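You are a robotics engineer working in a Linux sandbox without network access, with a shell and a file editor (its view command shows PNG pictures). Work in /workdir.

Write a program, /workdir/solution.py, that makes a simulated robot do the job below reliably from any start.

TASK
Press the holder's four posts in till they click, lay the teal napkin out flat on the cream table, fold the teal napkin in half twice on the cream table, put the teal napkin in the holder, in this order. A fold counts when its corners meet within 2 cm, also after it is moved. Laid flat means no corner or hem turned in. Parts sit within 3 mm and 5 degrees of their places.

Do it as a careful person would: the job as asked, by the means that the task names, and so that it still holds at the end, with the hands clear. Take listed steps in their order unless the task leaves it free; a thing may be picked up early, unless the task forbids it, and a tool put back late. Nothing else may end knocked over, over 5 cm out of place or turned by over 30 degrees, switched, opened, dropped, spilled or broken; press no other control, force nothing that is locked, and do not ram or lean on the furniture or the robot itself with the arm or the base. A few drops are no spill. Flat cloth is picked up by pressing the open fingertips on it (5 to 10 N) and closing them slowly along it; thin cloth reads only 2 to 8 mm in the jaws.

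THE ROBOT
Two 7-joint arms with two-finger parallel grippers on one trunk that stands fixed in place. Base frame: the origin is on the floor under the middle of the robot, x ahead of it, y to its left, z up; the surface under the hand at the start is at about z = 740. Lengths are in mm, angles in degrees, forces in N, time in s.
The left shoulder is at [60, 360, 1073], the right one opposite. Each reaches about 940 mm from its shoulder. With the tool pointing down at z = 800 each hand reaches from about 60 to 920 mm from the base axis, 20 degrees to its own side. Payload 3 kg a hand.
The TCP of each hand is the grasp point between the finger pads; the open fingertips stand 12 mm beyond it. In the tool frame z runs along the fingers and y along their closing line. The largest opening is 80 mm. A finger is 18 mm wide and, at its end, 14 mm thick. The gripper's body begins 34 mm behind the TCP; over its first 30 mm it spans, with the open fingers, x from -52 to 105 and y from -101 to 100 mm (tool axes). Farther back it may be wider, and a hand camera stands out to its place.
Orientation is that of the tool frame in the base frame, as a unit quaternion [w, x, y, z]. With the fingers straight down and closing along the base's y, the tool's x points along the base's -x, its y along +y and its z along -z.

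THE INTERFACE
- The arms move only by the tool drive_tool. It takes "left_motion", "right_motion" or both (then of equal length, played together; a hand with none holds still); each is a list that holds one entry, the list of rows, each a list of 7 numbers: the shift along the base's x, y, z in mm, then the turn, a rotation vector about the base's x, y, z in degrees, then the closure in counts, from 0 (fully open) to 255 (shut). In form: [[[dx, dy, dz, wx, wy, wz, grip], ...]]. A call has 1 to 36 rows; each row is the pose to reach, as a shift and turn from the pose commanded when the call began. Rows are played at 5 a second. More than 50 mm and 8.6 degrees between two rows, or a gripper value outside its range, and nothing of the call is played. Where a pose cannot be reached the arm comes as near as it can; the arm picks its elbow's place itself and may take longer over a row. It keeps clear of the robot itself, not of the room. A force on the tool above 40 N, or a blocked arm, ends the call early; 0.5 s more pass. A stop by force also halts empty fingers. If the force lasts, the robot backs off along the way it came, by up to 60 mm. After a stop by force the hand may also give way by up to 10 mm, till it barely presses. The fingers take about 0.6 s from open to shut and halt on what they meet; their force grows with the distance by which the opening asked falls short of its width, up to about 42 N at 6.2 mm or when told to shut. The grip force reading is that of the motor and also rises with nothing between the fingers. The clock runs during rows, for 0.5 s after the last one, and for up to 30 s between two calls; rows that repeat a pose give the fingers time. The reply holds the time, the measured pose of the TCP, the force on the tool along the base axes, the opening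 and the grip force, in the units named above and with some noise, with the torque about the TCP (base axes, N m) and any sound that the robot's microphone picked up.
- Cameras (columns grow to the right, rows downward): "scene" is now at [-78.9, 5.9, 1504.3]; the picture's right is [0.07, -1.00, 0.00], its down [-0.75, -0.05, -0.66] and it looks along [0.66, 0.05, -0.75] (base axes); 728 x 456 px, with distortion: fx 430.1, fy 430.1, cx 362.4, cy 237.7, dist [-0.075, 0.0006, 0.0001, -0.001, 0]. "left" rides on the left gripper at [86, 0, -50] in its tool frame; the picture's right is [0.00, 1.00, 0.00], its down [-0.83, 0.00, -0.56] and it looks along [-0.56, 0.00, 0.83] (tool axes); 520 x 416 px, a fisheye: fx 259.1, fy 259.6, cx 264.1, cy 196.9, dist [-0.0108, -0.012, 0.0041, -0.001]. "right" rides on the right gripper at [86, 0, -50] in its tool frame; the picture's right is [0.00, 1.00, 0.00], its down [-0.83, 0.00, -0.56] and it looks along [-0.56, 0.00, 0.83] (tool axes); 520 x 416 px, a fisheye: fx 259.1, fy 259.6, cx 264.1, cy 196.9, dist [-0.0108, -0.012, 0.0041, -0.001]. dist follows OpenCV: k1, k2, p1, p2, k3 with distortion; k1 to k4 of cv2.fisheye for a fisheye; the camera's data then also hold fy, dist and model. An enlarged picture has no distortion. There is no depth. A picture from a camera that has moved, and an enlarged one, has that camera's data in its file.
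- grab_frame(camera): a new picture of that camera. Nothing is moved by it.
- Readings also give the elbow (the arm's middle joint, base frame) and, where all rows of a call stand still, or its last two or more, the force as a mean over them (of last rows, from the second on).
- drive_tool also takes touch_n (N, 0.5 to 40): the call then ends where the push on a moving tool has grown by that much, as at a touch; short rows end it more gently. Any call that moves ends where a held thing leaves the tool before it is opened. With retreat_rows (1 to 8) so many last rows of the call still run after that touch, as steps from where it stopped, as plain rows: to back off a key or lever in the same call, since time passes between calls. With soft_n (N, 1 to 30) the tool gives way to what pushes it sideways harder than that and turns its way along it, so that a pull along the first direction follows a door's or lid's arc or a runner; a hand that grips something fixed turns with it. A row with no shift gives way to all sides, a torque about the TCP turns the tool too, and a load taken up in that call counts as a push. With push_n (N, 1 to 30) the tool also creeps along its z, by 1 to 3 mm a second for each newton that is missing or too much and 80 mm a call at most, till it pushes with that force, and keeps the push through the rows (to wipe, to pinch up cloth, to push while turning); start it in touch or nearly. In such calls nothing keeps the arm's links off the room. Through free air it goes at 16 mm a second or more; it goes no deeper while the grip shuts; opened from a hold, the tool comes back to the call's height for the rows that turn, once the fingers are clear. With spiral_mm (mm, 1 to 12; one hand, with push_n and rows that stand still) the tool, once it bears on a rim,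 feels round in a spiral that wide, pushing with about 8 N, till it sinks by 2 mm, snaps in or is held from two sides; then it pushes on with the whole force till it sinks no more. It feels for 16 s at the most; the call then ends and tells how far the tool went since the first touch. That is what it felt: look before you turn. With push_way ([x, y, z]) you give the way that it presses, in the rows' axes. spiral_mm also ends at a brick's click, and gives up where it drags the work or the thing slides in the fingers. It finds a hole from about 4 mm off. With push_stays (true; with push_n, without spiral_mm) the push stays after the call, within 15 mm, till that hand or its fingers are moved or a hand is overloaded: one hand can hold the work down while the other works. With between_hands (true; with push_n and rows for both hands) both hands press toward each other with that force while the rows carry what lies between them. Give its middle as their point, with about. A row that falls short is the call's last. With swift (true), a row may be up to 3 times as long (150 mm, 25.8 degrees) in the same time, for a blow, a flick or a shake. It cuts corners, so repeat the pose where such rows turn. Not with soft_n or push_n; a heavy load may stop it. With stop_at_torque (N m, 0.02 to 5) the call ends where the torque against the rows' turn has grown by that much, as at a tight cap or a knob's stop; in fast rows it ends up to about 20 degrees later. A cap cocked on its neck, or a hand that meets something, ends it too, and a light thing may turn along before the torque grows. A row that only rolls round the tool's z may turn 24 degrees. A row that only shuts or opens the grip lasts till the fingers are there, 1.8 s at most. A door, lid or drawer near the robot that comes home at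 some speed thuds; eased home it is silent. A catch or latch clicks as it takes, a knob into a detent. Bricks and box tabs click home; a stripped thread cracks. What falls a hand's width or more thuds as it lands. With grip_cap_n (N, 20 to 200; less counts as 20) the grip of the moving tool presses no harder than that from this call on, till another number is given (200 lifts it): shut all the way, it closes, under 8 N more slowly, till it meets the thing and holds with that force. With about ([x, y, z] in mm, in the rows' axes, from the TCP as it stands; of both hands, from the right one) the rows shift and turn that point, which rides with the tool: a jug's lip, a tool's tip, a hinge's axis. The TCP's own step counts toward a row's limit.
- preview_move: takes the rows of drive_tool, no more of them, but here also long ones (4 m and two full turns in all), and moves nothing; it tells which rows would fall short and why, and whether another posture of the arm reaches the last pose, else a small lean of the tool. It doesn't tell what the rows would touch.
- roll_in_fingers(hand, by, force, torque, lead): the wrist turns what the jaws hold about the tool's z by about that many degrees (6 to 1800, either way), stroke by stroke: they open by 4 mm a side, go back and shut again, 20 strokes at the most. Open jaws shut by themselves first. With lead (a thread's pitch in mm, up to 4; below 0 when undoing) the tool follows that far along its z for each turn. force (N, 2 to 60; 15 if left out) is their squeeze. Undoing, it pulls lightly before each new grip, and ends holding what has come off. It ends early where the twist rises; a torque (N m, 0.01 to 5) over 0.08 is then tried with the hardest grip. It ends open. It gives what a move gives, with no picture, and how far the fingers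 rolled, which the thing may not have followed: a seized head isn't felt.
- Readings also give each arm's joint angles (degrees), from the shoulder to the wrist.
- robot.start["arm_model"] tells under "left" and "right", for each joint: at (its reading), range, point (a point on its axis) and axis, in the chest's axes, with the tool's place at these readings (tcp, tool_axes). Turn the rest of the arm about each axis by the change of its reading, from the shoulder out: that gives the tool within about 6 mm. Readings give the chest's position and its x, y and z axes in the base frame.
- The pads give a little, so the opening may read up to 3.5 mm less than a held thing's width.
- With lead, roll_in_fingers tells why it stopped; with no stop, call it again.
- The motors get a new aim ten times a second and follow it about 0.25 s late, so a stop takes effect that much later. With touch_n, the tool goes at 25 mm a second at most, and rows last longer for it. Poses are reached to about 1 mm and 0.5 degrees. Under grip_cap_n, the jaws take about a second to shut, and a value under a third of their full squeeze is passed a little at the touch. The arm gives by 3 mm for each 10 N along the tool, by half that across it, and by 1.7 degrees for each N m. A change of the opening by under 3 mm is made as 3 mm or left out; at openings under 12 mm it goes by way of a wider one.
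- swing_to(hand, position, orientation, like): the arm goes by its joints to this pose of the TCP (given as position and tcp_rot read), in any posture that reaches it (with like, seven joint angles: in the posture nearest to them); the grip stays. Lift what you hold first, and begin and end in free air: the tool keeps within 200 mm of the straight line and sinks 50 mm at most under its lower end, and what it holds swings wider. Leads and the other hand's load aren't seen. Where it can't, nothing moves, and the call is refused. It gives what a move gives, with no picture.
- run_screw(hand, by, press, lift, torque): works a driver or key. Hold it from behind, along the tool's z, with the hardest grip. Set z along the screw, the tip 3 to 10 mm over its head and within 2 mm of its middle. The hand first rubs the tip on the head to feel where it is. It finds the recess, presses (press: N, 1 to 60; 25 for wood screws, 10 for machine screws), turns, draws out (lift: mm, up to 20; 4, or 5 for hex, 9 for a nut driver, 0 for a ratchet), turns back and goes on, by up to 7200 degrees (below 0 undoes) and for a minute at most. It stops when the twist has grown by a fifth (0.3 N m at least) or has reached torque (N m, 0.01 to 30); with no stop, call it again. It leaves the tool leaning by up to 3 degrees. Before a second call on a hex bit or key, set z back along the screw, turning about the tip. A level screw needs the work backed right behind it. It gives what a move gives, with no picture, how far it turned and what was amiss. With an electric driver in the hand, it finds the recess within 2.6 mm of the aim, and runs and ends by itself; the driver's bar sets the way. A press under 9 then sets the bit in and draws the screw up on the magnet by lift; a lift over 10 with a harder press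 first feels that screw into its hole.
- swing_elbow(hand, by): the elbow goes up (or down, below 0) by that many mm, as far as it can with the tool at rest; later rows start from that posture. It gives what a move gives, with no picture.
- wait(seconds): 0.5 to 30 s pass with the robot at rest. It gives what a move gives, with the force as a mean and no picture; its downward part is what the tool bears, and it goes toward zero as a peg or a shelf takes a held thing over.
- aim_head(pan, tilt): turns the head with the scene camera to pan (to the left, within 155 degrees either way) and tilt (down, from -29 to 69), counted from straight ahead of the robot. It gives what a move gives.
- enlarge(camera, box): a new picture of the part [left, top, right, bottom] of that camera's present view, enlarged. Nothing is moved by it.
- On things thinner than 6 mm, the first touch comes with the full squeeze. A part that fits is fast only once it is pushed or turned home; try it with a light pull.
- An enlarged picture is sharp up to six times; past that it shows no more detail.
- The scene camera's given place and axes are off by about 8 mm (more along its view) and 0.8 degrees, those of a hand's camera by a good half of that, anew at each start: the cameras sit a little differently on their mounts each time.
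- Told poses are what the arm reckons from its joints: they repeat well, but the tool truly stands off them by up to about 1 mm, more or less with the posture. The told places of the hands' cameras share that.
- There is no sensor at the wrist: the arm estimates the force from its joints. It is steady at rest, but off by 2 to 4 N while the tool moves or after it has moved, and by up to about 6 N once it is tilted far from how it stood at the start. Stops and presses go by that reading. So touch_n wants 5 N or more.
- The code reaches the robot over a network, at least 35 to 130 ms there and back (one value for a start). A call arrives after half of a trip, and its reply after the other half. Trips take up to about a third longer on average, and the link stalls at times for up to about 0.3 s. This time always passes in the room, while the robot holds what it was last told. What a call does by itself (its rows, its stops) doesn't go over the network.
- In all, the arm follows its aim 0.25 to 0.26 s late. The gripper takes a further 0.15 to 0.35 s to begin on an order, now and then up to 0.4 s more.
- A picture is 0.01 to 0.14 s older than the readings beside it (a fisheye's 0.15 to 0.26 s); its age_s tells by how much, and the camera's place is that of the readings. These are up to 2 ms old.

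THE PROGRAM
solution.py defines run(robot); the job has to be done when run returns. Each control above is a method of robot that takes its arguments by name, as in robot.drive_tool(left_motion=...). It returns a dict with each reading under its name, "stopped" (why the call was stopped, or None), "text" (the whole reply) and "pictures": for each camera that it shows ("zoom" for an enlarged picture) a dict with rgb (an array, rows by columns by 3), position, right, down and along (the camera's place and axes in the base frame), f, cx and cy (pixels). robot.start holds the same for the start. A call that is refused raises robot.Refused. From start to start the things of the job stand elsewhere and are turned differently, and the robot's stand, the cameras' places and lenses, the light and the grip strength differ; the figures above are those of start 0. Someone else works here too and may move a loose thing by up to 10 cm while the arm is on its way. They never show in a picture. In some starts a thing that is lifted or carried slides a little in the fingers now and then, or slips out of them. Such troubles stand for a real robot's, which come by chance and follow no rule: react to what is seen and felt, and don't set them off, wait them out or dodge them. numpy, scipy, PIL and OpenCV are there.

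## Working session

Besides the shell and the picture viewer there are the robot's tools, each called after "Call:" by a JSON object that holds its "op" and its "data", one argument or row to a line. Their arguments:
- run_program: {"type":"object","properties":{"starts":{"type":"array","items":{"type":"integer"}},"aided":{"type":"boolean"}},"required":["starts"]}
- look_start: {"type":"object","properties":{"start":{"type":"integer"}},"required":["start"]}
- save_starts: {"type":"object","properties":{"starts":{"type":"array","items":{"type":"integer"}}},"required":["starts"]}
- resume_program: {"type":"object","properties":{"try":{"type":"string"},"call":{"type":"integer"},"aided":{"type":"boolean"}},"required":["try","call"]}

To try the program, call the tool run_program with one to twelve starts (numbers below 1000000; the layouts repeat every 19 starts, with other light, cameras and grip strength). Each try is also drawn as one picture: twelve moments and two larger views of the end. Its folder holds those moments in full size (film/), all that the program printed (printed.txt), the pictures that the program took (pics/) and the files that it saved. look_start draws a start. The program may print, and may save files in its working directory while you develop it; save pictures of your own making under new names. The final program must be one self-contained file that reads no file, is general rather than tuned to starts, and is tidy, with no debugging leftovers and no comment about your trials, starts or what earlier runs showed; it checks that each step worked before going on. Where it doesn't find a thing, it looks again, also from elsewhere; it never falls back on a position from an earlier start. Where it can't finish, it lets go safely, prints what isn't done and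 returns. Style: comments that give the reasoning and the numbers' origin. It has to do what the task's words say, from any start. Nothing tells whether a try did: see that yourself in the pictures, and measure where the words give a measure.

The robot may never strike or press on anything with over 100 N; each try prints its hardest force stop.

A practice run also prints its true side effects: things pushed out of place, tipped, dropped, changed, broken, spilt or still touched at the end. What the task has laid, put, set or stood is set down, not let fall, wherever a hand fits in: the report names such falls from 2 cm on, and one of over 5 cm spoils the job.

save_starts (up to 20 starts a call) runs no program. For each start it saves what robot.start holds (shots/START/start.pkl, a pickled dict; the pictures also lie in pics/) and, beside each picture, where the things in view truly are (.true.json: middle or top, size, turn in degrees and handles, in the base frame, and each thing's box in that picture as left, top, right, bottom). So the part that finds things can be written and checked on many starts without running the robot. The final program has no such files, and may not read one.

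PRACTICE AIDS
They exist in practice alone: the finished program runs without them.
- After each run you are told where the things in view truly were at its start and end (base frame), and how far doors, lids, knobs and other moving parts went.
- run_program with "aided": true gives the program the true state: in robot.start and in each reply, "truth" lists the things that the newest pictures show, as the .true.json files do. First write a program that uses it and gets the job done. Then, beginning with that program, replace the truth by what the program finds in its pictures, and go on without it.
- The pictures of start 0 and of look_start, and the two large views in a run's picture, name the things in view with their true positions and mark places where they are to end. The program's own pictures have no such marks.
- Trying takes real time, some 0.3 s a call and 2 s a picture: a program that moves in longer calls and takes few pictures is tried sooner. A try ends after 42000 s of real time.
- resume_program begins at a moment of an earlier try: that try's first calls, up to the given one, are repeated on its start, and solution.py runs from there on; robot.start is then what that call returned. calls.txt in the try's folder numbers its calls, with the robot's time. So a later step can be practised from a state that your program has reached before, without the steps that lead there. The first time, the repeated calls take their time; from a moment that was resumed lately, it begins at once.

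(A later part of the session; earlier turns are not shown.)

```bash
cd /workdir && cat > /tmp/np.sh <<'EOF'
#!/bin/bash
# napkin phase, one token per look
for d in "$@"; do echo "== $d"; sed -n '/^posts done/,$p' /workdir/runs/$d/log.txt | awk '/^ move/{printf "%s%s ", substr($2,1,1),($3>0?"+":"-"); if ($0 !~ /right/ || $0 !~ /left/) printf "1 "} /^SEE s0 /{for(i=1;i<=NF;i++){if($i=="open")o=$(i+1)}; printf "%s ",o} /^SEE s0b/{for(i=1;i<=NF;i++){if($i=="open")o=$(i+1)}; printf "B%s ",o} /^SEE [fal]/{for(i=1;i<=NF;i++){if($i=="hems")h=$(i+1)"/"$(i+2)"/"$(i+3)"/"$(i+4)}; printf "%s[%s] ",$2,h} /^ misfit/{printf "m%s ",$2} /flipped/{printf "FLIP "} /blocked/{printf "B! "} /force on the tool/{printf "F! "} /left the tool/{printf "L! "} /hover failed/{printf "H! "} /^FLAT/{printf "FLAT "} /^lane/{printf "\n  lane "} /no fold/{printf "NOFOLD "} /no crease/{printf "NOCREASE "}'; echo; done
EOF
chmod +x /tmp/np.sh; /tmp/np.sh 052_start{0,2,3,4,11,10,6,17}
```

```text
== 052_start0

  lane 0.2 t+ 0.62 t- F! 0.9 B0.9 h+ F! 0.98 B0.99 FLAT L! fold_first[373/13/376/18] m23 again[370/35/376/34] m30 again[368/39/377/55] m35 
  lane 0.56 t- F! 0.52 t+ F! 0.58 t- F! 0.96 B0.96 h+ F! 0.98 B0.99 FLAT fold_first[377/27/371/40] m17 again[378/42/369/5] m13 again[368/54/366/4] m11 fold_second[41/44/7/9] m37 again[28/134/21/105] m100 m100 
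  lane 0.31 t+ F! 0.57 t- L! F! 0.76 B0.77 t+ F! 0.82 B0.82 h- F! 0.79 B0.82 t- F! 0.94 B0.94 h+ F! 0.98 B0.99 FLAT fold_first[370/17/376/18] m10 m10 fold_second[12/20/3/25] m17 again[13/123/68/114] m103 m103 
  lane 0.29 t+ F! 0.56 t- F! 0.83 B0.84 h+ F! 0.98 B0.99 FLAT fold_first[19/372/25/370] m20 again[14/374/28/369] m18 again[13/370/36/369] m19 
  lane 0.48 t- F! 0.48 t+ L! F! 0.43 t- F! 0.94 B0.94 h+ F! 0.97 B0.98 FLAT fold_first[14/373/20/370] m21 again[30/375/24/368] m21 again[42/373/28/368] m21 
== 052_start2

  lane 0.19 t+ 1 0.38 t- F! 0.53 t+ F! 0.85 B0.86 t- F! 0.92 B0.92 t+ F! 0.94 B0.95 t+ L! F! FLIP 0.82 B0.82 h- F! 0.98 B0.99 t+ F! 0.95 B0.95 t- L! F! 0.88 B0.88 t- F! FLIP 0.81 B0.81 t+ F! 0.94 B0.94 h- F! FLIP 0.8 B0.81 h+ F! 0.98 B0.99 h- F! 0.96 B0.98 h+ F! FLIP 0.85 B0.85 t- F! 0.94 B0.95 h+ F! 0.94 B0.96 h- F! FLIP 0.83 B0.83 h+ F! 0.93 B0.93 h- F! 
== 052_start3

  lane 0.18 t+ B! B! F! B! B! B! B! B! B! B! B! 0.18 
== 052_start4

  lane 0.19 t+ 1 B! B! B! B! 0.15 t+ 1 B! B! B! B! B! B! B! B! 0.15 t+ 1 B! B! B! B! 0.13 t+ 1 0.26 t+ 1 0.3 t+ 1 0.34 t- F! 0.3 t+ 0.36 t- F! 0.4 t- F! 0.87 B0.87 t+ F! 0.91 B0.92 t- F! 0.85 B0.85 h- F! FLIP 0.83 B0.83 t+ F! 0.92 B0.92 h- F! FLIP 0.82 B0.82 h+ F! 0.93 B0.93 h- F! 0.89 B0.91 h+ F! 0.88 B0.9 t- F! 0.95 B0.95 h- F! FLIP 
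== 052_start11

  lane 0.2 t- F! 0.39 t+ L! F! 0.71 t- F! 0.86 B0.88 t+ F! 0.91 B0.91 h+ F! FLIP 0.85 B0.85 t- F! 0.93 B0.93 h- F! FLIP 0.85 B0.85 h+ F! 0.98 F! B0.98 h- F! 0.99 B0.99 FLAT fold_first[25/372/30/374] m16 NOCREASE again[25/372/30/374] m16 NOCREASE again[25/372/30/374] m16 fold_second[19/85/69/7] m70 m70 
  lane 0.28 t+ L! F! 0.31 t+ 1 0.64 t- F! 0.68 t+ F! 0.8 B0.81 t- F! 0.89 B0.9 h+ F! 0.95 B0.97 FLAT fold_first[357/29/362/20] m20 NOCREASE again[357/29/362/20] m20 NOCREASE again[357/29/362/20] m20 
  lane 0.51 t+ F! 0.49 t- 0.43 t+ F! 0.83 B0.84 t- F! 0.87 B0.88 h+ F! 0.98 B0.99 FLAT fold_first[366/22/378/20] m11 m11 fold_second[12/25/5/23] m30 again[30/139/25/117] m136 m136 
  lane 0.32 t+ F! 0.37 t- 0.32 t- L! 0.47 t+ F! 0.47 t- 0.46 t+ F! 0.5 t+ 1 0.36 t+ 1 0.3 t+ 1 0.35 t+ 1 0.38 t+ 1 0.38 t+ 1 0.24 t- L! F! 0.55 t+ L! F! 0.63 t- F! 0.67 t+ F! 0.66 t- F! 0.72 t+ F! 0.77 B0.77 t- F! 0.88 B0.89 t+ F! 
== 052_start10

  lane 0.18 t- F! 0.51 t+ F! 0.79 B0.79 t- F! 0.76 B0.76 t+ F! 0.74 B0.76 h- F! 0.97 F! B0.97 h- F! F! F! F! F! 0.95 B0.97 h- F! F! F! F! F! 0.87 B0.88 h- F! 0.85 F! B0.87 h+ F! F! F! F! F! F! FLIP 0.81 B0.82 h+ F! F! 0.8 B0.84 t- F! 0.92 B0.92 h+ F! 0.96 B0.97 h- F! FLIP 0.88 B0.88 h+ F! 0.97 B0.99 h- F! 0.96 B0.98 t+ F! 0.92 B0.92 h+ F! FLIP 0.84 B0.84 h- F! 0.96 B0.99 h+ F! 0.99 B1.0 FLAT fold_first[370/32/361/38] m30 again[368/32/362/36] m27 again[370/35/361/33] m27 
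  lane 0.54 t+ F! 0.53 t- F! 0.59 t+ F! 0.6 t- F! 0.88 B0.89 t+ F! 0.91 B0.91 t- F! 0.94 B0.95 t+ F! 0.84 B0.85 h+ F! FLIP 0.84 B0.84 t- F! 0.95 B0.95 h+ F! 0.96 B0.97 h- F! FLIP 0.87 B0.87 t+ F! 0.9 B0.9 h+ F! FLIP 0.83 B0.84 t- F! 0.9 B0.9 h+ F! 0.96 B0.98 FLAT fold_first[364/20/379/26] m20 again[364/32/377/40] m31 again[365/37/373/53] m28 
  lane 0.53 t+ F! 0.5 t- 0.4 t- F! 0.42 t+ B! B! B! B! L! 0.29 t+ 1 B! B! B! B! B! B! B! B! 0.16 t+ 1 B! B! B! B! 0.15 t+ 1 B! B! B! B! B! 0.16 t+ 1 0.4 t+ 1 B! B! B! B! B! 0.4 t+ F! 0.71 t- F! 0.88 B0.88 h+ F! 0.95 B0.96 h+ FLIP 0.72 B0.74 h- F! 0.91 B0.91 h+ F! 0.94 B0.97 t- F! 0.88 B0.89 t+ F! 0.86 F! B0.88 t+ F! FLIP 0.75 B0.75 h- F! 0.95 B0.96 h+ F! F! F! F! F! F! FLIP 
== 052_start6

  lane 0.18 t+ 1 0.33 t- F! 0.6 t+ F! 0.93 B0.94 t- F! 0.92 B0.92 h- F! FLIP 0.85 B0.85 t+ F! 0.96 B0.96 h- F! 0.97 B0.98 h+ F! F! FLIP 0.84 B0.84 t- F! 0.93 B0.93 h- F! FLIP 0.84 B0.84 t+ F! 0.97 B0.97 h- F! 0.97 B0.99 h+ F! FLIP 0.86 B0.86 h- F! 0.97 B0.99 FLAT fold_first[371/12/377/10] m20 again[371/20/376/31] m11 m11 fold_second[9/125/26/144] m139 m139 
  lane 0.28 t+ 1 0.37 t+ L! F! 0.43 t- F! 0.54 t+ F! F! F! F! 0.91 B0.92 t- F! 0.86 B0.86 h- F! FLIP 0.84 B0.84 t+ F! 0.89 B0.89 h- F! 0.97 B0.98 h+ F! 0.97 B0.98 FLAT fold_first[375/14/372/27] m14 again[375/40/372/33] m22 again[374/40/368/26] m25 
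  lane 0.52 t+ F! 0.55 t- 0.54 t- F! 0.59 t+ F! 0.6 t- F! 0.92 B0.92 h+ F! 0.97 B0.97 FLAT fold_first[365/22/375/10] m17 again[366/46/375/57] m34 again[363/52/376/75] m56 
  lane 0.54 t- F! 0.53 t+ F! F! 0.72 B0.73 t- F! 0.71 t+ F! 0.72 B0.76 t- F! 0.72 t+ F! 0.77 B0.79 h- F! 0.75 B0.8 t+ F! 0.8 B0.82 h- F! 0.82 B0.85 t+ F! 0.83 B0.84 h- F! 0.98 B0.99 h+ F! 0.97 B0.99 FLAT fold_first[19/368/13/375] m13 again[24/367/22/374] m12 again[29/367/38/374] m21 
  lane 0.52 t+ F! 0.49 t- F! 0.95 B0.95 t+ F! 0.87 B0.87 t- F! 0.93 B0.93 h- F! FLIP 0.83 B0.84 h+ F! 0.98 B0.98 FLAT fold_first[8/374/26/372] m12 m12 fold_second[19/23/13/11] m20 L! again[165/41/132/10] m76 m76 
== 052_start17

  lane 0.2 t+ L! F! 0.56 t- F! 0.72 t+ F! 0.96 B0.96 h- F! 0.96 F! B0.97 FLAT fold_first[373/32/369/36] m29 NOCREASE again[373/32/369/36] m29 NOCREASE again[373/32/369/36] m29 
  lane 0.54 t- F! 0.52 t- F! 0.82 B0.82 t+ F! 0.95 B0.95 t- F! 0.79 B0.8 t+ F! 0.97 B0.97 h- F! 0.98 B0.99 h+ L! F! FLIP 0.86 B0.86 h- F! 0.97 B0.98 FLAT fold_first[378/11/368/24] m12 m12 fold_second[29/12/9/35] m22 again[51/89/41/103] m30 again[41/102/42/105] m32 
  lane 0.28 t+ F! 0.47 t- F! 0.79 B0.79 h+ F! 0.96 B0.97 t- F! 0.93 B0.93 h- F! FLIP 0.87 B0.87 h+ F! 0.98 B0.98 h- F! 0.97 B0.98 FLAT fold_first[20/372/9/377] m10 m10 fold_second[23/6/17/13] m17 again[34/24/22/26] m34 again[154/34/113/55] m103 
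  lane 0.34 t+ F! 0.51 t- L! F! 0.73 t+ L! F! 0.71 t- F! 0.79 B0.79 h+ F! 0.97 B0.97 h- F! 0.97 B0.96 h+ F! 0.99 B1.0 h- F! FLIP 0.86 B0.86 h+ F! 0.97 B0.98 FLAT fold_first[17/377/16/372] m14 NOCREASE again[17/377/16/372] m14 NOCREASE again[17/377/16/372] m14 fold_second[29/10/18/23] m30 again[33/48/31/49] m94 m94 
  lane 0.3 t- 0.4 t+ 0.54 t- 0.47 t+ F! 0.53 t- F! 0.51 t+ L! F! 0.51 t- F! 0.8 B0.82 t+ F! 0.85 B0.87 h- F! 0.91 B0.95 t+ F! 0.84 B0.84 h+ F! FLIP 0.84 B0.84 h- F! 0.98 B0.99 FLAT fold_first[367/24/374/13] m10 m10 fold_second[5/22/10/27] m35 again[3/131/17/142] m101 m101 
```

```bash
cd /workdir && cat > /tmp/fd.sh <<'EOF'
#!/bin/bash
for d in "$@"; do echo "== $d"; awk '/^FLAT/{p=1} /^lane/{p=0} p' /workdir/runs/$d/log.txt | grep "centring\|pinch\|hang\|SEE fold\|left the tool" | awk '/centring/{p=1} p{print} /SEE fold/{p=0}' | sed 's/ lean \[ *-\?0\. *-\?0\. *\]//g; s/<[^>]*yaw \([-0-9]*\)/\1/g; s/| open [0-9.]* top//; s/diag.* z / z /; s/cell.*hems/hems/; s/ t [0-9.]*$//; s/[][(),>]//g; s/  */ /g; s/.border ok.//; s/centring/c/; s/off .* F/F/' | awk '{printf "%s%s",$0,(/SEE/?"\n":" |")}' | cut -c1-230; done
EOF
chmod +x /tmp/fd.sh; /tmp/fd.sh 052_start{0,11,10,6,17}
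```

```text
== 052_start0
 c -1.5 -3.6  | stop: stopped in row 7 left hand: the held thing left the tool; the commanded pose is now the measured one {'left': -93 lean 0.4 -0.3 'right': 87 lean 0.1 0.1} | pinch -93 87 F 9.8 7.6 w 2.2 2.4 | hang 1.9 2.4 961 
 c 1.3 2.8  | pinch -90 90 F 9.5 9.5 w 1.9 2.2 | hang 1.9 2.2 968 hems 368 22 367 24 z 793 810 792 774 |SEE fold_first 585. 105. 42. 368 189 fill 0.912 hems 377 27 371 40 z 741 741 741 742
 c 0.8 1.9  | pinch -48 132 F 8. 8.9 w 2.6 2.9 | hang 2.4 2.9 974 hems 47 40 26 4 z 788 779 795 791 |SEE fold_second 590. 162. -0. 208 191 fill 0.884 hems 41 44 7 9 z 741 741 741 741
 c -1.6 -1.9  | pinch -90 90 F 8.5 9.3 w 1.9 1.9 | hang 1.9 1.9 960 hems 366 13 369 19 z 790 793 788 773 |SEE fold_first 597. 106. 42. 377 185 fill 0.935 hems 370 17 376 18 z 742 747 741 741
 c 3.6 0.2  | pinch -48 132 F 9.1 10.1 w 2.9 2.4 | hang 2.9 2.4 974 hems 18 21 18 17 z 789 796 775 773 |SEE fold_second 588. 160. 0. 198 185 fill 0.912 hems 12 20 3 25 z 742 750 743 743
 c -1.0 -2.3  | pinch -93 87 F 8.5 8.3 w 2.4 1.9 | hang 2.4 1.9 960 hems 41 349 25 358 z 789 788 788 776 |SEE fold_first 597. 110. 39. 377 184 fill 0.905 hems 19 372 25 370 z 741 741 742 750
 c -0.8 -2.2  | pinch -91 89 F 8.1 8.1 w 2.4 1.9 | hang 2.4 1.9 959 hems 28 365 18 362 z 792 795 788 778 |SEE fold_first 599. 115. 40. 377 184 fill 0.902 hems 14 373 20 370 z 741 741 741 745
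== 052_start11
 c -0.6 2.0  | pinch -90 90 F 9. 9.9 w 2.0 2.0 | hang 2.0 2.0 960 hems 29 367 28 372 z 790 778 790 773 |SEE fold_first 648. 52. 39. 383 186 fill 0.926 hems 25 372 30 374 z 741 741 744 745
 c -11.8 0.0  | pinch -51 129 F 9.6 8.7 w 3.0 2.8 | hang 3.0 2.8 972 hems 17 85 65 12 z 791 808 751 788 |SEE fold_second 582. 157. -1. 225 207 fill 0.795 hems 19 85 69 7 z 741 741 741 741
 c 1.0 -6.8 'BORDER WRONG' | pinch -95 85 F 7.7 7.9 w 2.0 2.0 | hang 2.0 2.0 960 hems 365 34 361 24 z 784 772 792 797 |SEE fold_first 644. 55. 40. 382 190 fill 0.904 hems 357 29 362 20 z 744 741 747 742
 c -3.1 1.3  | pinch -89 91 F 9.5 8.9 w 2.0 2.5 | hang 2.0 2.5 961 hems 360 20 371 25 z 792 779 774 776 |SEE fold_first 649. 57. 39. 374 189 fill 0.928 hems 366 22 378 20 z 748 742 741 741
 c -3.4 3.1  | pinch -51 129 F 11.3 9.8 w 3.0 3.0 | hang 3.0 3.0 973 hems 21 25 16 24 z 794 797 772 774 |SEE fold_second 592. 154. 1. 205 179 fill 0.881 hems 12 25 5 23 z 753 743 741 741
== 052_start10
 c -0.6 -3.0  | pinch -90 90 F 9.5 7.8 w 2.0 2.0 | hang 2.0 2.0 958 hems 364 28 371 38 z 792 783 790 760 |SEE fold_first 580. 67. 39. 384 193 fill 0.88 hems 370 32 361 38 z 741 755 741 741
 c -4.0 -3.5  | pinch -92 88 F 8.3 7.7 w 2.0 2.2 | hang 2.0 2.2 956 hems 362 18 374 23 z 794 796 788 773 |SEE fold_first 581. 60. 41. 377 189 fill 0.905 hems 364 20 379 26 z 749 751 741 741
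== 052_start6
 c -2.7 -7.4  | pinch -92 88 F 6.9 9.8 w 2.1 2.1 | hang 2.1 2.1 963 hems 370 19 360 55 z 793 779 773 780 |SEE fold_first 585. 119. 39. 379 188 fill 0.904 hems 371 12 377 10 z 742 742 741 741
 c 5.3 -0.5  | pinch -51 129 F 7.8 9.1 w 8.1 2.4 | hang 7.8 2.4 974 hems 20 108 22 112 z 779 794 729 734 |SEE fold_second 562. 142. 7. 260 181 fill 0.746 hems 9 125 26 144 z 741 741 741 741
 c 1.9 5.2  | pinch -90 90 F 10.8 8. w 2.1 2.4 | hang 2.1 2.4 959 hems 366 20 370 20 z 790 796 790 775 |SEE fold_first 571. 111. 41. 376 182 fill 0.921 hems 375 14 372 27 z 741 741 741 741
 c -0.7 -2.1  | pinch -89 91 F 8.1 9. w 2.1 2.1 | hang 2.1 2.1 959 hems 359 22 366 15 z 793 778 788 794 |SEE fold_first 578. 111. 39. 374 179 fill 0.918 hems 365 22 375 10 z 741 741 741 742
 c 3.7 0.9  | pinch -92 88 F 10. 8.8 w 2.1 2.1 | hang 2.1 2.1 960 hems 23 366 18 368 z 778 779 789 781 |SEE fold_first 578. 113. 41. 374 182 fill 0.923 hems 19 368 13 375 z 741 743 742 741
 c -2.9 -0.4  | pinch -91 89 F 8.9 8.2 w 11.1 2.1 | hang 2.4 2.1 961 hems 15 367 30 366 z 789 791 776 804 |SEE fold_first 588. 110. 40. 368 187 fill 0.926 hems 8 374 26 372 z 741 741 743 741
 c 3.6 2.8  | pinch -50 130 F 9.1 7.6 w 3.0 2.7 | hang 3.0 2.7 973 hems 32 28 22 44 z 794 774 791 793 |SEE fold_second 588. 161. -1. 198 189 fill 0.905 hems 19 23 13 11 z 742 741 741 741
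== 052_start17
 c 8.6 5.3 'BORDER WRONG' | pinch -91 89 F 9.7 7.4 w 2.0 2.0 | hang 2.0 2.0 960 hems 372 31 364 31 z 763 759 788 791 |SEE fold_first 650. 61. 36. 369 202 fill 0.937 hems 373 32 369 36 z 741 744 741 741
 c -1.3 1.0  | pinch -89 91 F 8.9 8.2 w 2.0 2.0 | hang 2.0 2.0 959 hems 372 10 363 24 z 793 777 774 779 |SEE fold_first 645. 60. 41. 370 187 fill 0.926 hems 378 11 368 24 z 741 741 741 741
 c -13.1 -10.0 'BORDER WRONG' | pinch -49 131 F 9.5 8.9 w 2.6 2.6 | hang 2.6 2.6 972 hems 25 16 8 29 z 772 793 793 791 |SEE fold_second 595. 158. 1. 200 194 fill 0.906 hems 29 12 9 35 z 741 743 743 742
 c -0.6 -1.1  | pinch -90 90 F 7.6 9.6 w 2.3 2.0 | hang 2.3 2.0 959 hems 22 367 12 373 z 787 774 793 789 |SEE fold_first 648. 58. 39. 372 183 fill 0.931 hems 20 372 9 377 z 741 741 741 741
 c 4.3 -2.9  | pinch -51 129 F 10.2 6.5 w 3.0 3.0 | hang 2.6 3.0 973 hems 26 25 16 24 z 783 800 789 789 |SEE fold_second 598. 161. 2. 194 187 fill 0.912 hems 23 6 17 13 z 741 741 741 741
 c 2.9 -0.5  | pinch -91 89 F 10.8 8.6 w 2.3 2.3 | hang 2.3 2.3 960 hems 31 371 20 371 z 788 774 793 790 |SEE fold_first 650. 59. 40. 375 182 fill 0.919 hems 17 377 16 372 z 741 741 741 741
 c 4.8 -4.6  | pinch -50 130 F 8.9 8.1 w 4.0 4.0 | hang 4.0 4.0 971 hems 31 32 19 33 z 772 792 788 790 |SEE fold_second 594. 160. 2. 198 192 fill 0.88 hems 29 10 18 23 z 741 741 741 741
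 c -4.4 -1.4  | pinch -89 91 F 8.8 8.6 w 2.3 2.3 | hang 2.3 2.3 964 hems 362 36 368 30 z 795 775 790 787 |SEE fold_first 648. 48. 41. 371 186 fill 0.93 hems 367 24 374 13 z 741 741 741 742
 c -8.1 -0.7  | pinch -49 131 F 10.8 10.5 w 3.0 2.6 | hang 3.0 2.6 973 hems 13 25 8 29 z 794 791 771 774 |SEE fold_second 592. 163. 3. 207 184 fill 0.891 hems 5 22 10 27 z 743 741 741 751
```

```bash
cd /workdir && python - <<'EOF'
import pickle
for s in (0,17,11):
    D=[d for d in pickle.load(open(f'runs/052_start{s}/seen.pkl','rb')) if d['camera']=='scene']
    print(s,[(i,d['tag']) for i,d in enumerate(D) if d['tag'][0] in 'fa'])
EOF
python /tmp/top.py 4 390 052_start0:5..8,17..22,33,34
```

```text
0 [(6, 'fold_first'), (7, 'again'), (8, 'again'), (16, 'fold_first'), (17, 'again'), (18, 'again'), (19, 'fold_second'), (20, 'again'), (33, 'fold_first'), (34, 'fold_second'), (35, 'again'), (42, 'fold_first'), (43, 'again'), (44, 'again'), (52, 'fold_first'), (53, 'again'), (54, 'again')]
17 [(7, 'fold_first'), (8, 'again'), (9, 'again'), (26, 'fold_first'), (27, 'fold_second'), (28, 'again'), (29, 'again'), (44, 'fold_first'), (45, 'fold_second'), (46, 'again'), (47, 'again'), (64, 'fold_first'), (65, 'again'), (66, 'again'), (67, 'fold_second'), (68, 'again'), (88, 'fold_first'), (89, 'fold_second'), (90, 'again')]
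11 [(17, 'fold_first'), (18, 'again'), (19, 'again'), (20, 'fold_second'), (31, 'fold_first'), (32, 'again'), (33, 'again'), (43, 'fold_first'), (44, 'fold_second'), (45, 'again')]
```

View /workdir/v/a.png

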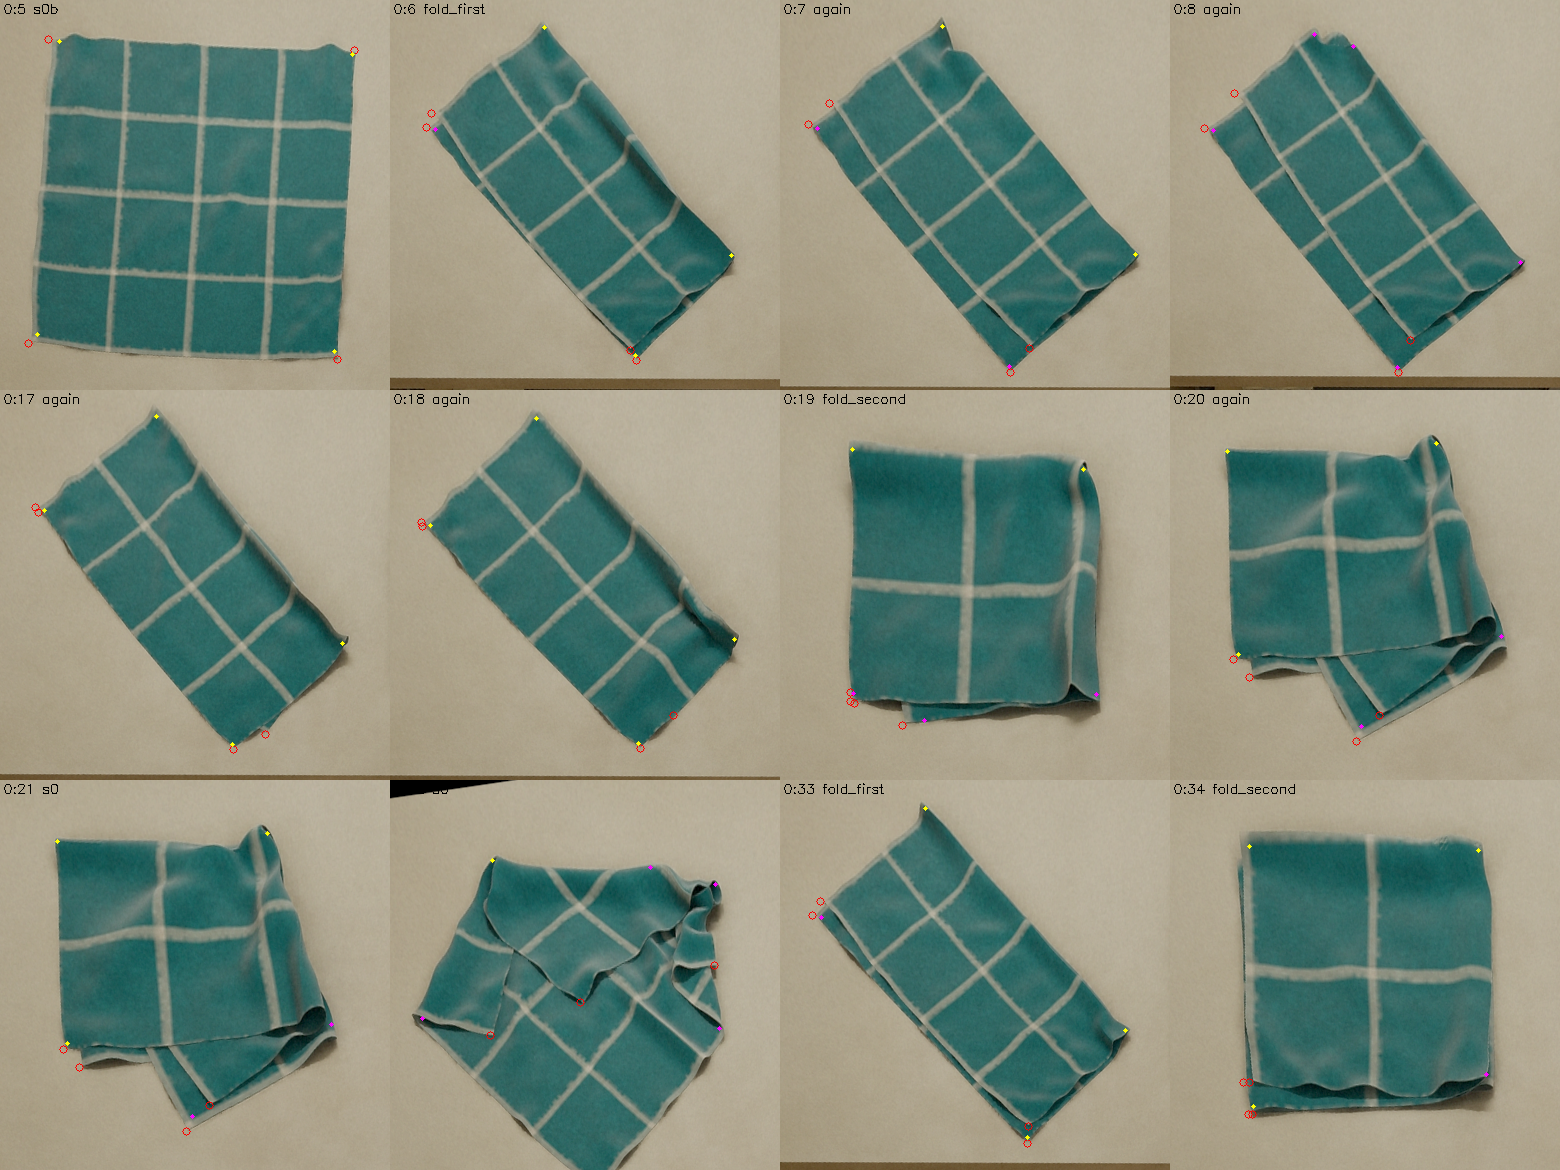

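```bash
cd /workdir && ls runs | awk -F_ '{print $1}' | uniq -c | awk '{printf "%s:%s ",$2,$1}'; echo; for f in 3 4 5 6 7 8 9 10 11 12 13 14 16; do echo "--- z$f: $(grep -o "def [a-z_]*" src/z$f.py | tr '\n' ' ') $(grep -o '\b[nh]\.[a-z_]*(' src/z$f.py | sort -u | tr '\n' ' ')"; done; sed -n 1,47p src/z4.py | cut -c1-200
```

```text
002:1 003:1 004:1 005:3 006:6 007:4 008:1 009:4 010:8 011:6 012:1 013:4 014:1 015:6 016:8 017:6 018:1 019:1 020:1 021:1 022:1 023:1 024:1 025:1 026:1 027:1 028:1 029:1 030:1 031:1 032:1 033:1 034:1 035:1 036:1 037:1 038:1 039:1 040:1 041:1 042:1 043:12 044:1 045:1 046:1 047:1 048:1 049:1 050:1 051:1 052:12 
--- z3: def see def zone def pair_poses def pinch def spread def both def run  
--- z4: def see def zone def tip_drop def hem_pinch def release def run def both  
--- z5: def see def zone def tip_drop def hem_pinch def release def edge def run def both def via  
--- z6: def see def zone def tip_drop def crease_pinch def lay_fold def both def via def run  
--- z7: def see def zone def tip_drop def crease_pinch def lay_fold def both def via def run  
--- z8: def run  n.find_lane( n.fold_first( n.fold_second( n.see( 
--- z9: def rake def over def run  n.find_lane( n.see( 
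--- z10: def pv def run def pair  
--- z11: def crease def route def run  n.find_lane( n.lay_way( n.see( 
--- z12: def run  n.find_lane( 
--- z13: def run  n.run( n.see( 
--- z14: def run  n.is_loaded( n.load( n.see( 
--- z16: def peek def brush def run def look_hang  n.hem_pinches( n.see( n.spread( 
def see(room,tag):
    room.park()
    v=room.look_closely(placed(rectangle(620,640),(room.x0,room.y0,0)))
    chart=Chart(room.table,np.array([345.,495.]),1.5)
    o=Outline(v,room.cream['scene'],chart,np.ones(chart.shape,bool))
    keep(room,tag,v)
    log('SEE',tag,'area',round(o.area/1000,1),devtruth(room.rig,'teal napkin'),'t',room.rig.now['time_s'])
    return o,nap(room.rig)
def zone(room):
    low=placed(rectangle(270,270),room.holder)[:,1].max(); high=placed(rectangle(*BLOCK_SIZE),room.block)[:,1].min()
    room.y0=min(low+270,max((low+high)/2,high-225)); room.near=room.table[0]-345
    room.far=min(60+math.sqrt(765**2-(room.y0-160+360)**2),780); room.x0=room.far-150

def tip_drop(t): t=math.radians(abs(t)); return TIP*math.cos(t)+9*math.sin(t)
def hem_pinch(rig,C,inset,jaws,tilt,beyond,push=7):
    """C: {hand: corner}; n points from the hem into the cloth"""
    u=unit(C['left']-C['right']); n=C['n']; yaw=angle_of(np.array([u[1],-u[0]]))
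    poses={h:tilted(at(C[h]-SIDE[h]*u*(jaws/2+beyond)+n*inset,TABLE_Z+tip_drop(tilt)),yaw,tilt) for h in HANDS}
    rig.follow({h:[p.at_height(950),p.moved(22*UP)] for h,p in poses.items()},opening=jaws,rest=1)
    rig.go({h:p.moved(6*UP) for h,p in poses.items()},speed=40)
    rig.set_jaws(HANDS,jaws,rest=3,push_n=push,push_way=STRAIGHT_DOWN)
    f=[rig.force(h)[2] for h in HANDS]; now={h:rig.pose(h) for h in HANDS}
    ts=list(np.linspace(0,1,9)[1:])+[1,1]
    rig.play({h:[(now[h].moved(at(-SIDE[h]*u*jaws/2*t,0)),jaws*(1-t)) for t in ts] for h in HANDS},push_n=push,push_way=STRAIGHT_DOWN)
    rig.go({h:rig.pose(h).moved(15*UP) for h in HANDS},speed=60)
    log(' pinch',inset,jaws,tilt,beyond,'z',[now[h].p[2] for h in HANDS],f,'w',[rig.width(h) for h in HANDS],[rig.force(h)[1] for h in HANDS])
    return all(rig.width(h)>0.9 for h in HANDS)
def release(rig,jaws,u,on):
    now={h:rig.pose(h) for h in HANDS}; ts=list(np.linspace(0,1,6)[1:])+[1]
    rig.play({h:[(now[h].moved(at(SIDE[h]*u*jaws/2*t,0)),jaws*t) for t in ts] for h in HANDS})
    rig.follow({h:[rig.pose(h).moved(at(on,4)),rig.pose(h).moved(at(on*1.3,60))] for h in HANDS},speed=80)
def run(robot):
    room=Room(robot); hands=Hands(room); rig=room.rig; restore(room); zone(room)
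    for r,(inset,jaws,tilt,beyond,on) in enumerate([(5,44,0,7,0),(5,44,30,7,30),(2,36,0,5,30),(8,44,0,7,30)]):
        o,n=see(room,f'round{r}'); C=corners(rig)[:,:2]
        a,b=sorted(sorted(C,key=lambda c:c[0])[:2],key=lambda c:-c[1]); u=unit(a-b)
        ok=hem_pinch(rig,{'left':a,'right':b,'n':np.array([u[1],-u[0]])},inset,jaws,tilt,beyond); rig.look('left')
        if not ok: hands.let_go(HANDS); continue
        gap=dist(rig.pose('left').p,rig.pose('right').p)
        def both(x,z): return {h:Pose([x,room.y0+SIDE[h]*gap/2,z],0) for h in HANDS}
        xs=max(room.near-30,330)
        way=[both(480,950),both(450,HANG_Z),both(xs,HANG_Z-20)]
        rig.follow({h:[w[h] for w in way] for h in HANDS},rest=3); log(' hang',devtruth(rig,'teal napkin'),[rig.force(h)[1] for h in HANDS])
        way=[both(xs+30,TOUCH_Z+330),both(room.far-70,TOUCH_Z+45),both(room.far,TOUCH_Z+8)]
        rig.follow({h:[w[h] for w in way] for h in HANDS},speed=130,rest=1); rig.look('left')
        release(rig,jaws,np.array([0,1.]),np.array([on,0.]))
    see(room,'last')
```

```bash
cd /workdir && cat > /tmp/sg.py <<'EOF'
import sys,pickle,glob,numpy as np
# signed errors top-minus-bottom for folds: across (+ = top overhangs), along (+ = to the left)
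for run in sys.argv[1:]:
    D=[d for d in pickle.load(open(f'/workdir/runs/{run}/seen.pkl','rb')) if d['camera']=='scene']
    for i,d in enumerate(D):
        if d['tag']=='fold_first':
            C0=np.array(D[i-1]['truth']['own_corners'])[:,:2]; C=np.array(d['truth']['own_corners'])[:,:2]
            far=np.argsort(-C0[:,0])[:2]; near=np.argsort(-C0[:,0])[2:]
            far=far[np.argsort(-C0[far,1])]; near=near[np.argsort(-C0[near,1])]
            u=C[near[0]]-C[near[1]]; u/=np.linalg.norm(u); out=np.array([-u[1],u[0]])
            e=[C[f]-C[n] for f,n in zip(far,near)]
            print(run[4:],i,'far-near L',round(e[0]@out),round(e[0]@u),' R',round(e[1]@out),round(e[1]@u),' z far',[d['truth']['own_corners'][k][2]-740 for k in far])
EOF
python /tmp/sg.py 052_start{0,11,10,6,17}
```

```text
start0 6 far-near L 16 -9  R 1 -12  z far [1.0, 1.0]
start0 16 far-near L -39 11  R -27 5  z far [1.0, 1.0]
start0 33 far-near L 17 -4  R 12 -11  z far [1.0, 1.0]
start0 42 far-near L -9 -17  R -13 -20  z far [1.0, 2.0]
start0 52 far-near L -9 -11  R -13 -14  z far [1.0, 1.0]
start11 17 far-near L -22 20  R 10 24  z far [4.0, 1.0]
start11 31 far-near L 15 -24  R 7 -19  z far [1.0, 4.0]
start11 43 far-near L -3 21  R 16 10  z far [1.0, 1.0]
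start10 38 far-near L 9 -37  R -8 -27  z far [1.0, 1.0]
start10 69 far-near L 25 -3  R 4 -17  z far [1.0, 1.0]
start6 27 far-near L 8 -6  R 1 -12  z far [1.0, 1.0]
start6 46 far-near L -22 15  R -5 13  z far [1.0, 1.0]
start6 58 far-near L -5 -9  R -11 -19  z far [2.0, 1.0]
start6 83 far-near L 5 -12  R 1 -19  z far [1.0, 1.0]
start6 98 far-near L 25 -5  R -4 -7  z far [3.0, 1.0]
start17 7 far-near L -35 -8  R -32 -4  z far [1.0, 1.0]
start17 26 far-near L -13 20  R -3 10  z far [1.0, 1.0]
start17 44 far-near L -1 -9  R -15 -14  z far [1.0, 1.0]
start17 64 far-near L 0 -16  R -12 -12  z far [1.0, 1.0]
start17 88 far-near L -16 18  R 7 11  z far [1.0, 2.0]
```

```bash
cd /workdir && cat > /tmp/sg.py <<'EOF'
import sys,pickle,glob,numpy as np
for run in sys.argv[1:]:
    D=[d for d in pickle.load(open(f'/workdir/runs/{run}/seen.pkl','rb')) if d['camera']=='scene']
    for i,d in enumerate(D):
        if d['tag']=='fold_first':
            C0=np.array(D[i-1]['truth']['own_corners'])[:,:2]; C=np.array(d['truth']['own_corners'])[:,:2]
            far=np.argsort(-C0[:,0])[:2]; near=np.argsort(-C0[:,0])[2:]
            far=far[np.argsort(-C0[far,1])]; near=near[np.argsort(-C0[near,1])]
            def fr(C):
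                u=C[near[0]]-C[near[1]]+C[far[0]]-C[far[1]]; u/=np.linalg.norm(u); return u,np.array([-u[1],u[0]])
            u,out=fr(C); e=[C[f]-C[n] for f,n in zip(far,near)]
            u0,_=fr(C0); s=[round((C0[f]-C0[n])@u0) for f,n in zip(far,near)]
            n=np.linalg.norm
            print(run[9:],i,'flat shear',s,'-> along',round(e[0]@u),round(e[1]@u),'diag',round(n(C0[0]-C0[2])),round(n(C0[1]-C0[3])),'far',far)
EOF
python /tmp/sg.py 052_start{0,11,10,6,17}; for r in 020_start9 ; do grep "^SEE" runs/$r/log.txt | tail -3 | cut -c1-220; done; grep -h "SEE waited\|SEE stretched" -B1 runs/043_*/log.txt | cut -c1-200 | head; sed -n 22,55p src/z5.py | cut -c1-180
```

```text
0 6 flat shear [-8, -3] -> along -9 -12 diag 524 516 far [3 2]
0 16 flat shear [3, 0] -> along 11 6 diag 523 521 far [0 1]
0 33 flat shear [-6, -6] -> along -4 -11 diag 525 516 far [3 2]
0 42 flat shear [-5, -4] -> along -17 -20 diag 527 521 far [1 2]
0 52 flat shear [-3, -7] -> along -11 -14 diag 523 516 far [1 2]
11 17 flat shear [5, 8] -> along 21 23 diag 526 517 far [2 1]
11 31 flat shear [-21, -9] -> along -23 -18 diag 519 498 far [1 0]
11 43 flat shear [13, 8] -> along 22 10 diag 526 511 far [2 3]
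10 38 flat shear [-4, -7] -> along -37 -28 diag 525 517 far [3 2]
10 69 flat shear [5, -5] -> along -2 -17 diag 517 516 far [3 2]
6 27 flat shear [-8, -13] -> along -6 -12 diag 527 513 far [3 2]
6 46 flat shear [7, 16] -> along 16 13 diag 525 508 far [0 1]
6 58 flat shear [0, -8] -> along -9 -19 diag 519 513 far [3 2]
6 83 flat shear [-8, -10] -> along -12 -19 diag 525 512 far [3 0]
6 98 flat shear [4, 9] -> along -4 -7 diag 524 515 far [2 1]
17 7 flat shear [-8, -4] -> along -8 -4 diag 525 517 far [3 2]
17 26 flat shear [7, 3] -> along 21 10 diag 526 519 far [0 1]
17 44 flat shear [1, -5] -> along -9 -14 diag 525 522 far [3 0]
17 64 flat shear [-16, -4] -> along -16 -12 diag 528 514 far [3 0]
17 88 flat shear [8, 7] -> along 18 11 diag 525 515 far [2 3]
SEE round2 area 117.2 [([[470, 279, 742], [461, -90, 741], [756, -92, 746], [740, 248, 744]], 0.86, 765.0)] t 752.5
SEE flat area 130.4 [([[397, 253, 743], [396, -95, 741], [761, -115, 741], [765, 258, 741]], 0.97, 754.0)] t 782.9
SEE last area 56.4 [([[397, 265, 742], [397, -106, 741], [419, -86, 750], [441, 209, 742]], 0.43, 780.0)] t 814.8
  stretched [array([-2.2, -2.6,  4.5]), array([1.5, 0.4, 4.3])] | open 0.97 top 750 hems 372 373 350 353 diag 507 516 z [741 747 741 741]
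SEE stretched [577.  87.  -3.] 371 360 fill 0.931 area 124 C 4 | open 0.95 top 749 hems 362 362 349 351 diag 503 504 z [741 741 741 741] t 829
--
  stretched [array([ 1.2, -2.5,  4.9]), array([-3.8,  3. ,  5.5])] | open 0.96 top 753 hems 372 372 370 373 diag 504 546 z [741 753 741 746]
SEE stretched [581.  80.   1.] 368 366 fill 0.913 area 123 C 4 | open 0.95 top 751 hems 370 368 359 362 diag 499 532 z [741 742 741 742] t 569
--
FLAT after 7
SEE waited [574. 133.   0.] 369 360 fill 0.966 area 128 C 4 | open 0.99 top 751 hems 369 360 365 369 diag 518 517 z [741 741 741 747] t 639
--
  stretched [array([-2.4, -1.9,  6.8]), array([1.4, 2.1, 4.4])] | open 0.97 top 748 hems 355 353 371 370 diag 506 519 z [743 741 741 748]
    f=[rig.force(h)[2] for h in HANDS]; now={h:rig.pose(h) for h in HANDS}
    ts=list(np.linspace(0,1,9)[1:])+[1,1]
    rig.play({h:[(now[h].moved(at(-SIDE[h]*u*jaws/2*t,0)),jaws*(1-t)) for t in ts] for h in HANDS},push_n=push,push_way=STRAIGHT_DOWN)
    rig.go({h:rig.pose(h).moved(15*UP) for h in HANDS},speed=60)
    log(' pinch',inset,jaws,tilt,beyond,'z',[now[h].p[2] for h in HANDS],f,'w',[rig.width(h) for h in HANDS],[rig.force(h)[1] for h in HANDS])
    return all(rig.width(h)>0.9 for h in HANDS)
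def release(rig,jaws,u,on):
    now={h:rig.pose(h) for h in HANDS}; ts=list(np.linspace(0,1,6)[1:])+[1]
    rig.play({h:[(now[h].moved(at(SIDE[h]*u*jaws/2*t,0)),jaws*t) for t in ts] for h in HANDS})
    rig.follow({h:[rig.pose(h).moved(at(on,4)),rig.pose(h).moved(at(on*1.3,60))] for h in HANDS},speed=80)

def edge(rig,far):
    C=corners(rig)[:,:2]; s=sorted(C,key=lambda c:c[0]); a,b=sorted(s[2:] if far else s[:2],key=lambda c:-c[1]); u=unit(a-b)
    return {'left':a,'right':b,'n':np.array([u[1],-u[0]])*(-1 if far else 1)},u
def run(robot):
    room=Room(robot); hands=Hands(room); rig=room.rig; restore(room); zone(room)
    for r,h0 in enumerate([30,55,None]):
        o,n=see(room,f'round{r}'); C,u=edge(rig,False)
        ok=hem_pinch(rig,C,5,44,0,7)
        if not ok: hands.let_go(HANDS); continue
        gap=dist(rig.pose('left').p,rig.pose('right').p)
        def both(x,z,tilt=0): return {h:tilted([x,room.y0+SIDE[h]*gap/2,z],0,tilt) for h in HANDS}
        def via(way,**k): rig.follow({h:[w[h] for w in way] for h in HANDS},**k)
        if h0:
            xs=max(room.near-30,330)
            via([both(480,950),both(450,HANG_Z),both(xs,HANG_Z-20)],rest=3)
            via([both(xs+30,TOUCH_Z+330),both(room.far-120,TOUCH_Z+h0+30),both(room.far-20,TOUCH_Z+h0)],speed=130,rest=1); rig.look('left')
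            release(rig,44,np.array([0,1.]),np.array([20,0.]))
        else:
            via([both(560,950),both(700,HANG_Z,20),both(840,HANG_Z-20,40)],rest=5); log(' hang',rig.pose('right'),devtruth(rig,'teal napkin')); rig.look('scene')
            via([both(800,TOUCH_Z+335,35),both(470,TOUCH_Z+45),both(400,TOUCH_Z+6)],speed=130,rest=1); rig.look('left')
            release(rig,44,np.array([0,1.]),np.array([0,0.]))
    o,n=see(room,'flat'); C,u=edge(rig,True); N,_=edge(rig,False)
    if hem_pinch(rig,C,5,44,0,7):
```

```bash
cd /workdir && cat > /tmp/cn.sh <<'EOF'
#!/bin/bash
# corners seen per look: cK width/out/z before > after
for d in "$@"; do echo "== $d"; sed -n '/^posts done/,$p' /workdir/runs/$d/log.txt | sed 's/np.float64//g; s/[][(),]/ /g' | awk '/^ move/{printf "\n%s%s ", substr($2,1,1),($3>0?"+":"-")} /^SEE s0 /{for(i=1;i<=NF;i++){if($i=="open")o=$(i+1)}; printf "%s ",o; last=""} /^  corner/{k=$(NF-4); w=int($(NF-5)); printf "%s%s/%s/%s", (k==last?">":" "k":"), w,$(NF-2),$NF; last=k} /flipped/{printf "FLIP "} /^FLAT/{printf " FLAT"; exit}' | grep -v "^..\? [0-9.]* $"; echo; done
EOF
chmod +x /tmp/cn.sh; /tmp/cn.sh 052_start{2,4,6,11,17,0}
```

```text
== 052_start2
0.19 
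t+ 0.85  c2:15/4/1>14/2/1 c1:31/1/16>31/4/14
t- 0.92  c3:39/-9/12>35/2/14 c0:23/5/16>22/10/9
t+ 0.94  c2:28/2/1>22/2/1 c1:46/-3/18>39/4/18
t+ FLIP 0.82  c3:21/5/1>21/2/1 c0:24/15/3>23/9/5
h- 0.98  c3:43/-3/1>39/-0/1 c2:22/-4/12>22/2/11 c0:22/17/1>23/11/2 c1:48/-10/1>56/-15/2
t+ 0.95  c3:37/-9/1>36/-9/1 c0:23/16/1>23/8/1
t- 0.88  c2:17/3/1>19/2/1 c1:31/1/1>39/-6/1
t- FLIP 0.81  c3:38/-10/11>33/4/12 c0:23/10/1>22/8/1
t+ 0.94  c2:15/5/2>14/3/2 c1:38/4/11>30/8/9
h- FLIP 0.8  c2:13/4/3>14/1/3 c1:25/5/1>21/5/1
h+ 0.98  c3:22/6/1>18/9/1 c2:15/1/6>16/5/5 c0:26/14/4>26/5/4 c1:37/-11/1>36/1/1
h- 0.96  c2:15/3/3>15/-0/3 c3:19/6/1>19/13/1 c1:35/-4/1>36/-10/1 c0:23/16/4>24/12/5
h+ FLIP 0.85  c1:40/-4/12>33/4/13 c0:25/15/1>24/7/1
t- 0.94  c2:18/5/1>19/-0/1 c3:40/-9/25>17/18/10
h+ 0.94  c2:17/3/2>16/-0/2 c1:35/5/15>33/4/13 c3:18/8/7>18/15/8 c0:27/13/1>27/5/1
h- FLIP 0.83  c1:15/-6/6>15/-10/4 c0:18/-1/1>19/-8/1
h+ 0.93  c2:19/16/20>16/11/3 c1:18/-3/3>18/-3/6 c3:18/20/13>17/7/1 c0:18/1/1>17/-5/1
h- 

== 052_start4
0.19 
t- 0.87  c3:30/-8/20>28/8/18 c0:22/11/6>23/4/4
t+ 0.91  c2:34/2/1>22/11/1 c1:43/-23/6>47/7/23
t- 0.85  c3:28/-6/18>25/7/16 c0:22/11/9>22/8/3
h- FLIP 0.83  c2:26/-4/13>22/4/10 c1:40/-2/1>39/-5/1
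t+ 0.92  c3:20/7/1>20/3/1
h- FLIP 0.82  c3:22/5/4>22/4/3 c0:25/-17/1>22/-20/1
h+ 0.93  c3:21/10/1>20/7/1 c2:14/4/1>14/-0/1 c0:28/-26/1>19/-22/1 c1:34/2/11>26/6/7
h- 0.89  c3:20/6/4>20/4/2 c2:13/5/1>14/3/1 c0:19/-12/1>18/-18/1 c1:20/11/2>40/30/9
h+ 0.88  c3:18/10/1>19/5/2 c2:15/9/9>14/2/2 c0:16/-20/1>17/-21/1 c1:38/5/9>40/10/9
t- 0.95  c0:26/7/9>25/7/8 c1:24/5/9>24/3/9
h- FLIP 

== 052_start6
0.18 
t+ 0.93  c2:18/6/3>17/3/3 c1:40/-15/3>62/-19/3
t- 0.92  c3:21/5/4>22/4/4 c0:24/14/2>24/6/2
h- FLIP 0.85  c2:19/3/1>20/1/1 c1:72/-19/6>52/5/12
t+ 0.96  c3:18/7/1>18/4/1 c0:19/17/1>20/8/1
h- 0.97  c2:16/4/2>17/3/2 c3:17/10/1>18/8/1 c1:56/-17/17>48/-0/21 c0:20/18/1>21/13/1
h+ FLIP 0.84  c2:22/8/11>19/5/7 c1:43/-1/1>37/-2/1
t- 0.93  c3:21/8/1>20/4/1 c0:22/9/9>20/9/2
h- FLIP 0.84  c2:16/5/1>17/1/1 c1:52/-13/14>44/6/19
t+ 0.97  c3:17/9/1>17/4/1 c0:20/17/1>19/9/1
h- 0.97  c2:18/6/1>18/3/1 c3:22/8/1>20/21/1 c1:37/-11/16>37/4/16 c0:21/18/2>20/9/1
h+ FLIP 0.86  c1:21/5/1>21/5/1 c0:22/15/1>22/6/1
h- 0.97  c2:14/7/1>14/2/1 c1:21/9/1>26/11/1 c3:16/7/1>15/6/1 c0:23/18/4>23/10/2 FLAT

== 052_start11
0.2 
t- 0.86  c1:35/-5/11>32/1/8 c2:40/-27/3>38/16/12
t+ 0.91  c0:20/13/1>20/6/1 c3:21/17/12>20/4/9
h+ FLIP 0.85  c1:28/7/1>36/-6/1 c2:17/10/4>18/4/1
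t- 0.93  c0:20/10/2>21/6/2 c3:17/15/1>16/3/1
h- FLIP 0.85  c1:32/-3/9>26/4/6 c2:19/-1/10>18/4/6
h+ 0.98  c0:21/13/1>21/5/1 c3:16/15/1>15/4/1 c2:17/9/1>18/3/1
h- 0.99  c1:26/-1/8>25/-2/7 c0:21/14/1>21/9/1 c2:16/5/2>18/1/1 c3:16/15/1>15/8/2 FLAT

== 052_start17
0.2 
t+ 0.96  c1:28/12/15>21/4/11 c0:22/16/1>23/7/1
h- 0.96  c2:15/7/1>15/1/1 c1:18/9/1>23/5/3 c3:19/6/8>18/7/7 c0:22/16/1>22/11/1 FLAT

== 052_start0
0.2 
t- 0.9  c2:15/6/1>15/-0/1 c3:17/11/1>18/2/1
h+ 0.98  c2:15/6/1>15/5/1 c1:18/9/2>16/4/2 c3:18/6/1>16/14/1 c0:23/15/1>24/6/1 FLAT
```

```bash
cd /workdir && sed -i "s/for k,c in enumerate(d\['truth'\]\['own_corners'\]):/for k,c in enumerate(d['truth']['own_corners']):\n                cv2.putText(im,str(k),tuple(int(x)+5 for x in ch.cells(v.on_level(v.project(np.array([c],float)),742)[0])),0,.4,(0,0,255),1)/" /tmp/top.py && python /tmp/top.py 4 380 052_start2:0..3 052_start6:0..3 052_start11:0..3
```

```text
(no output)
```

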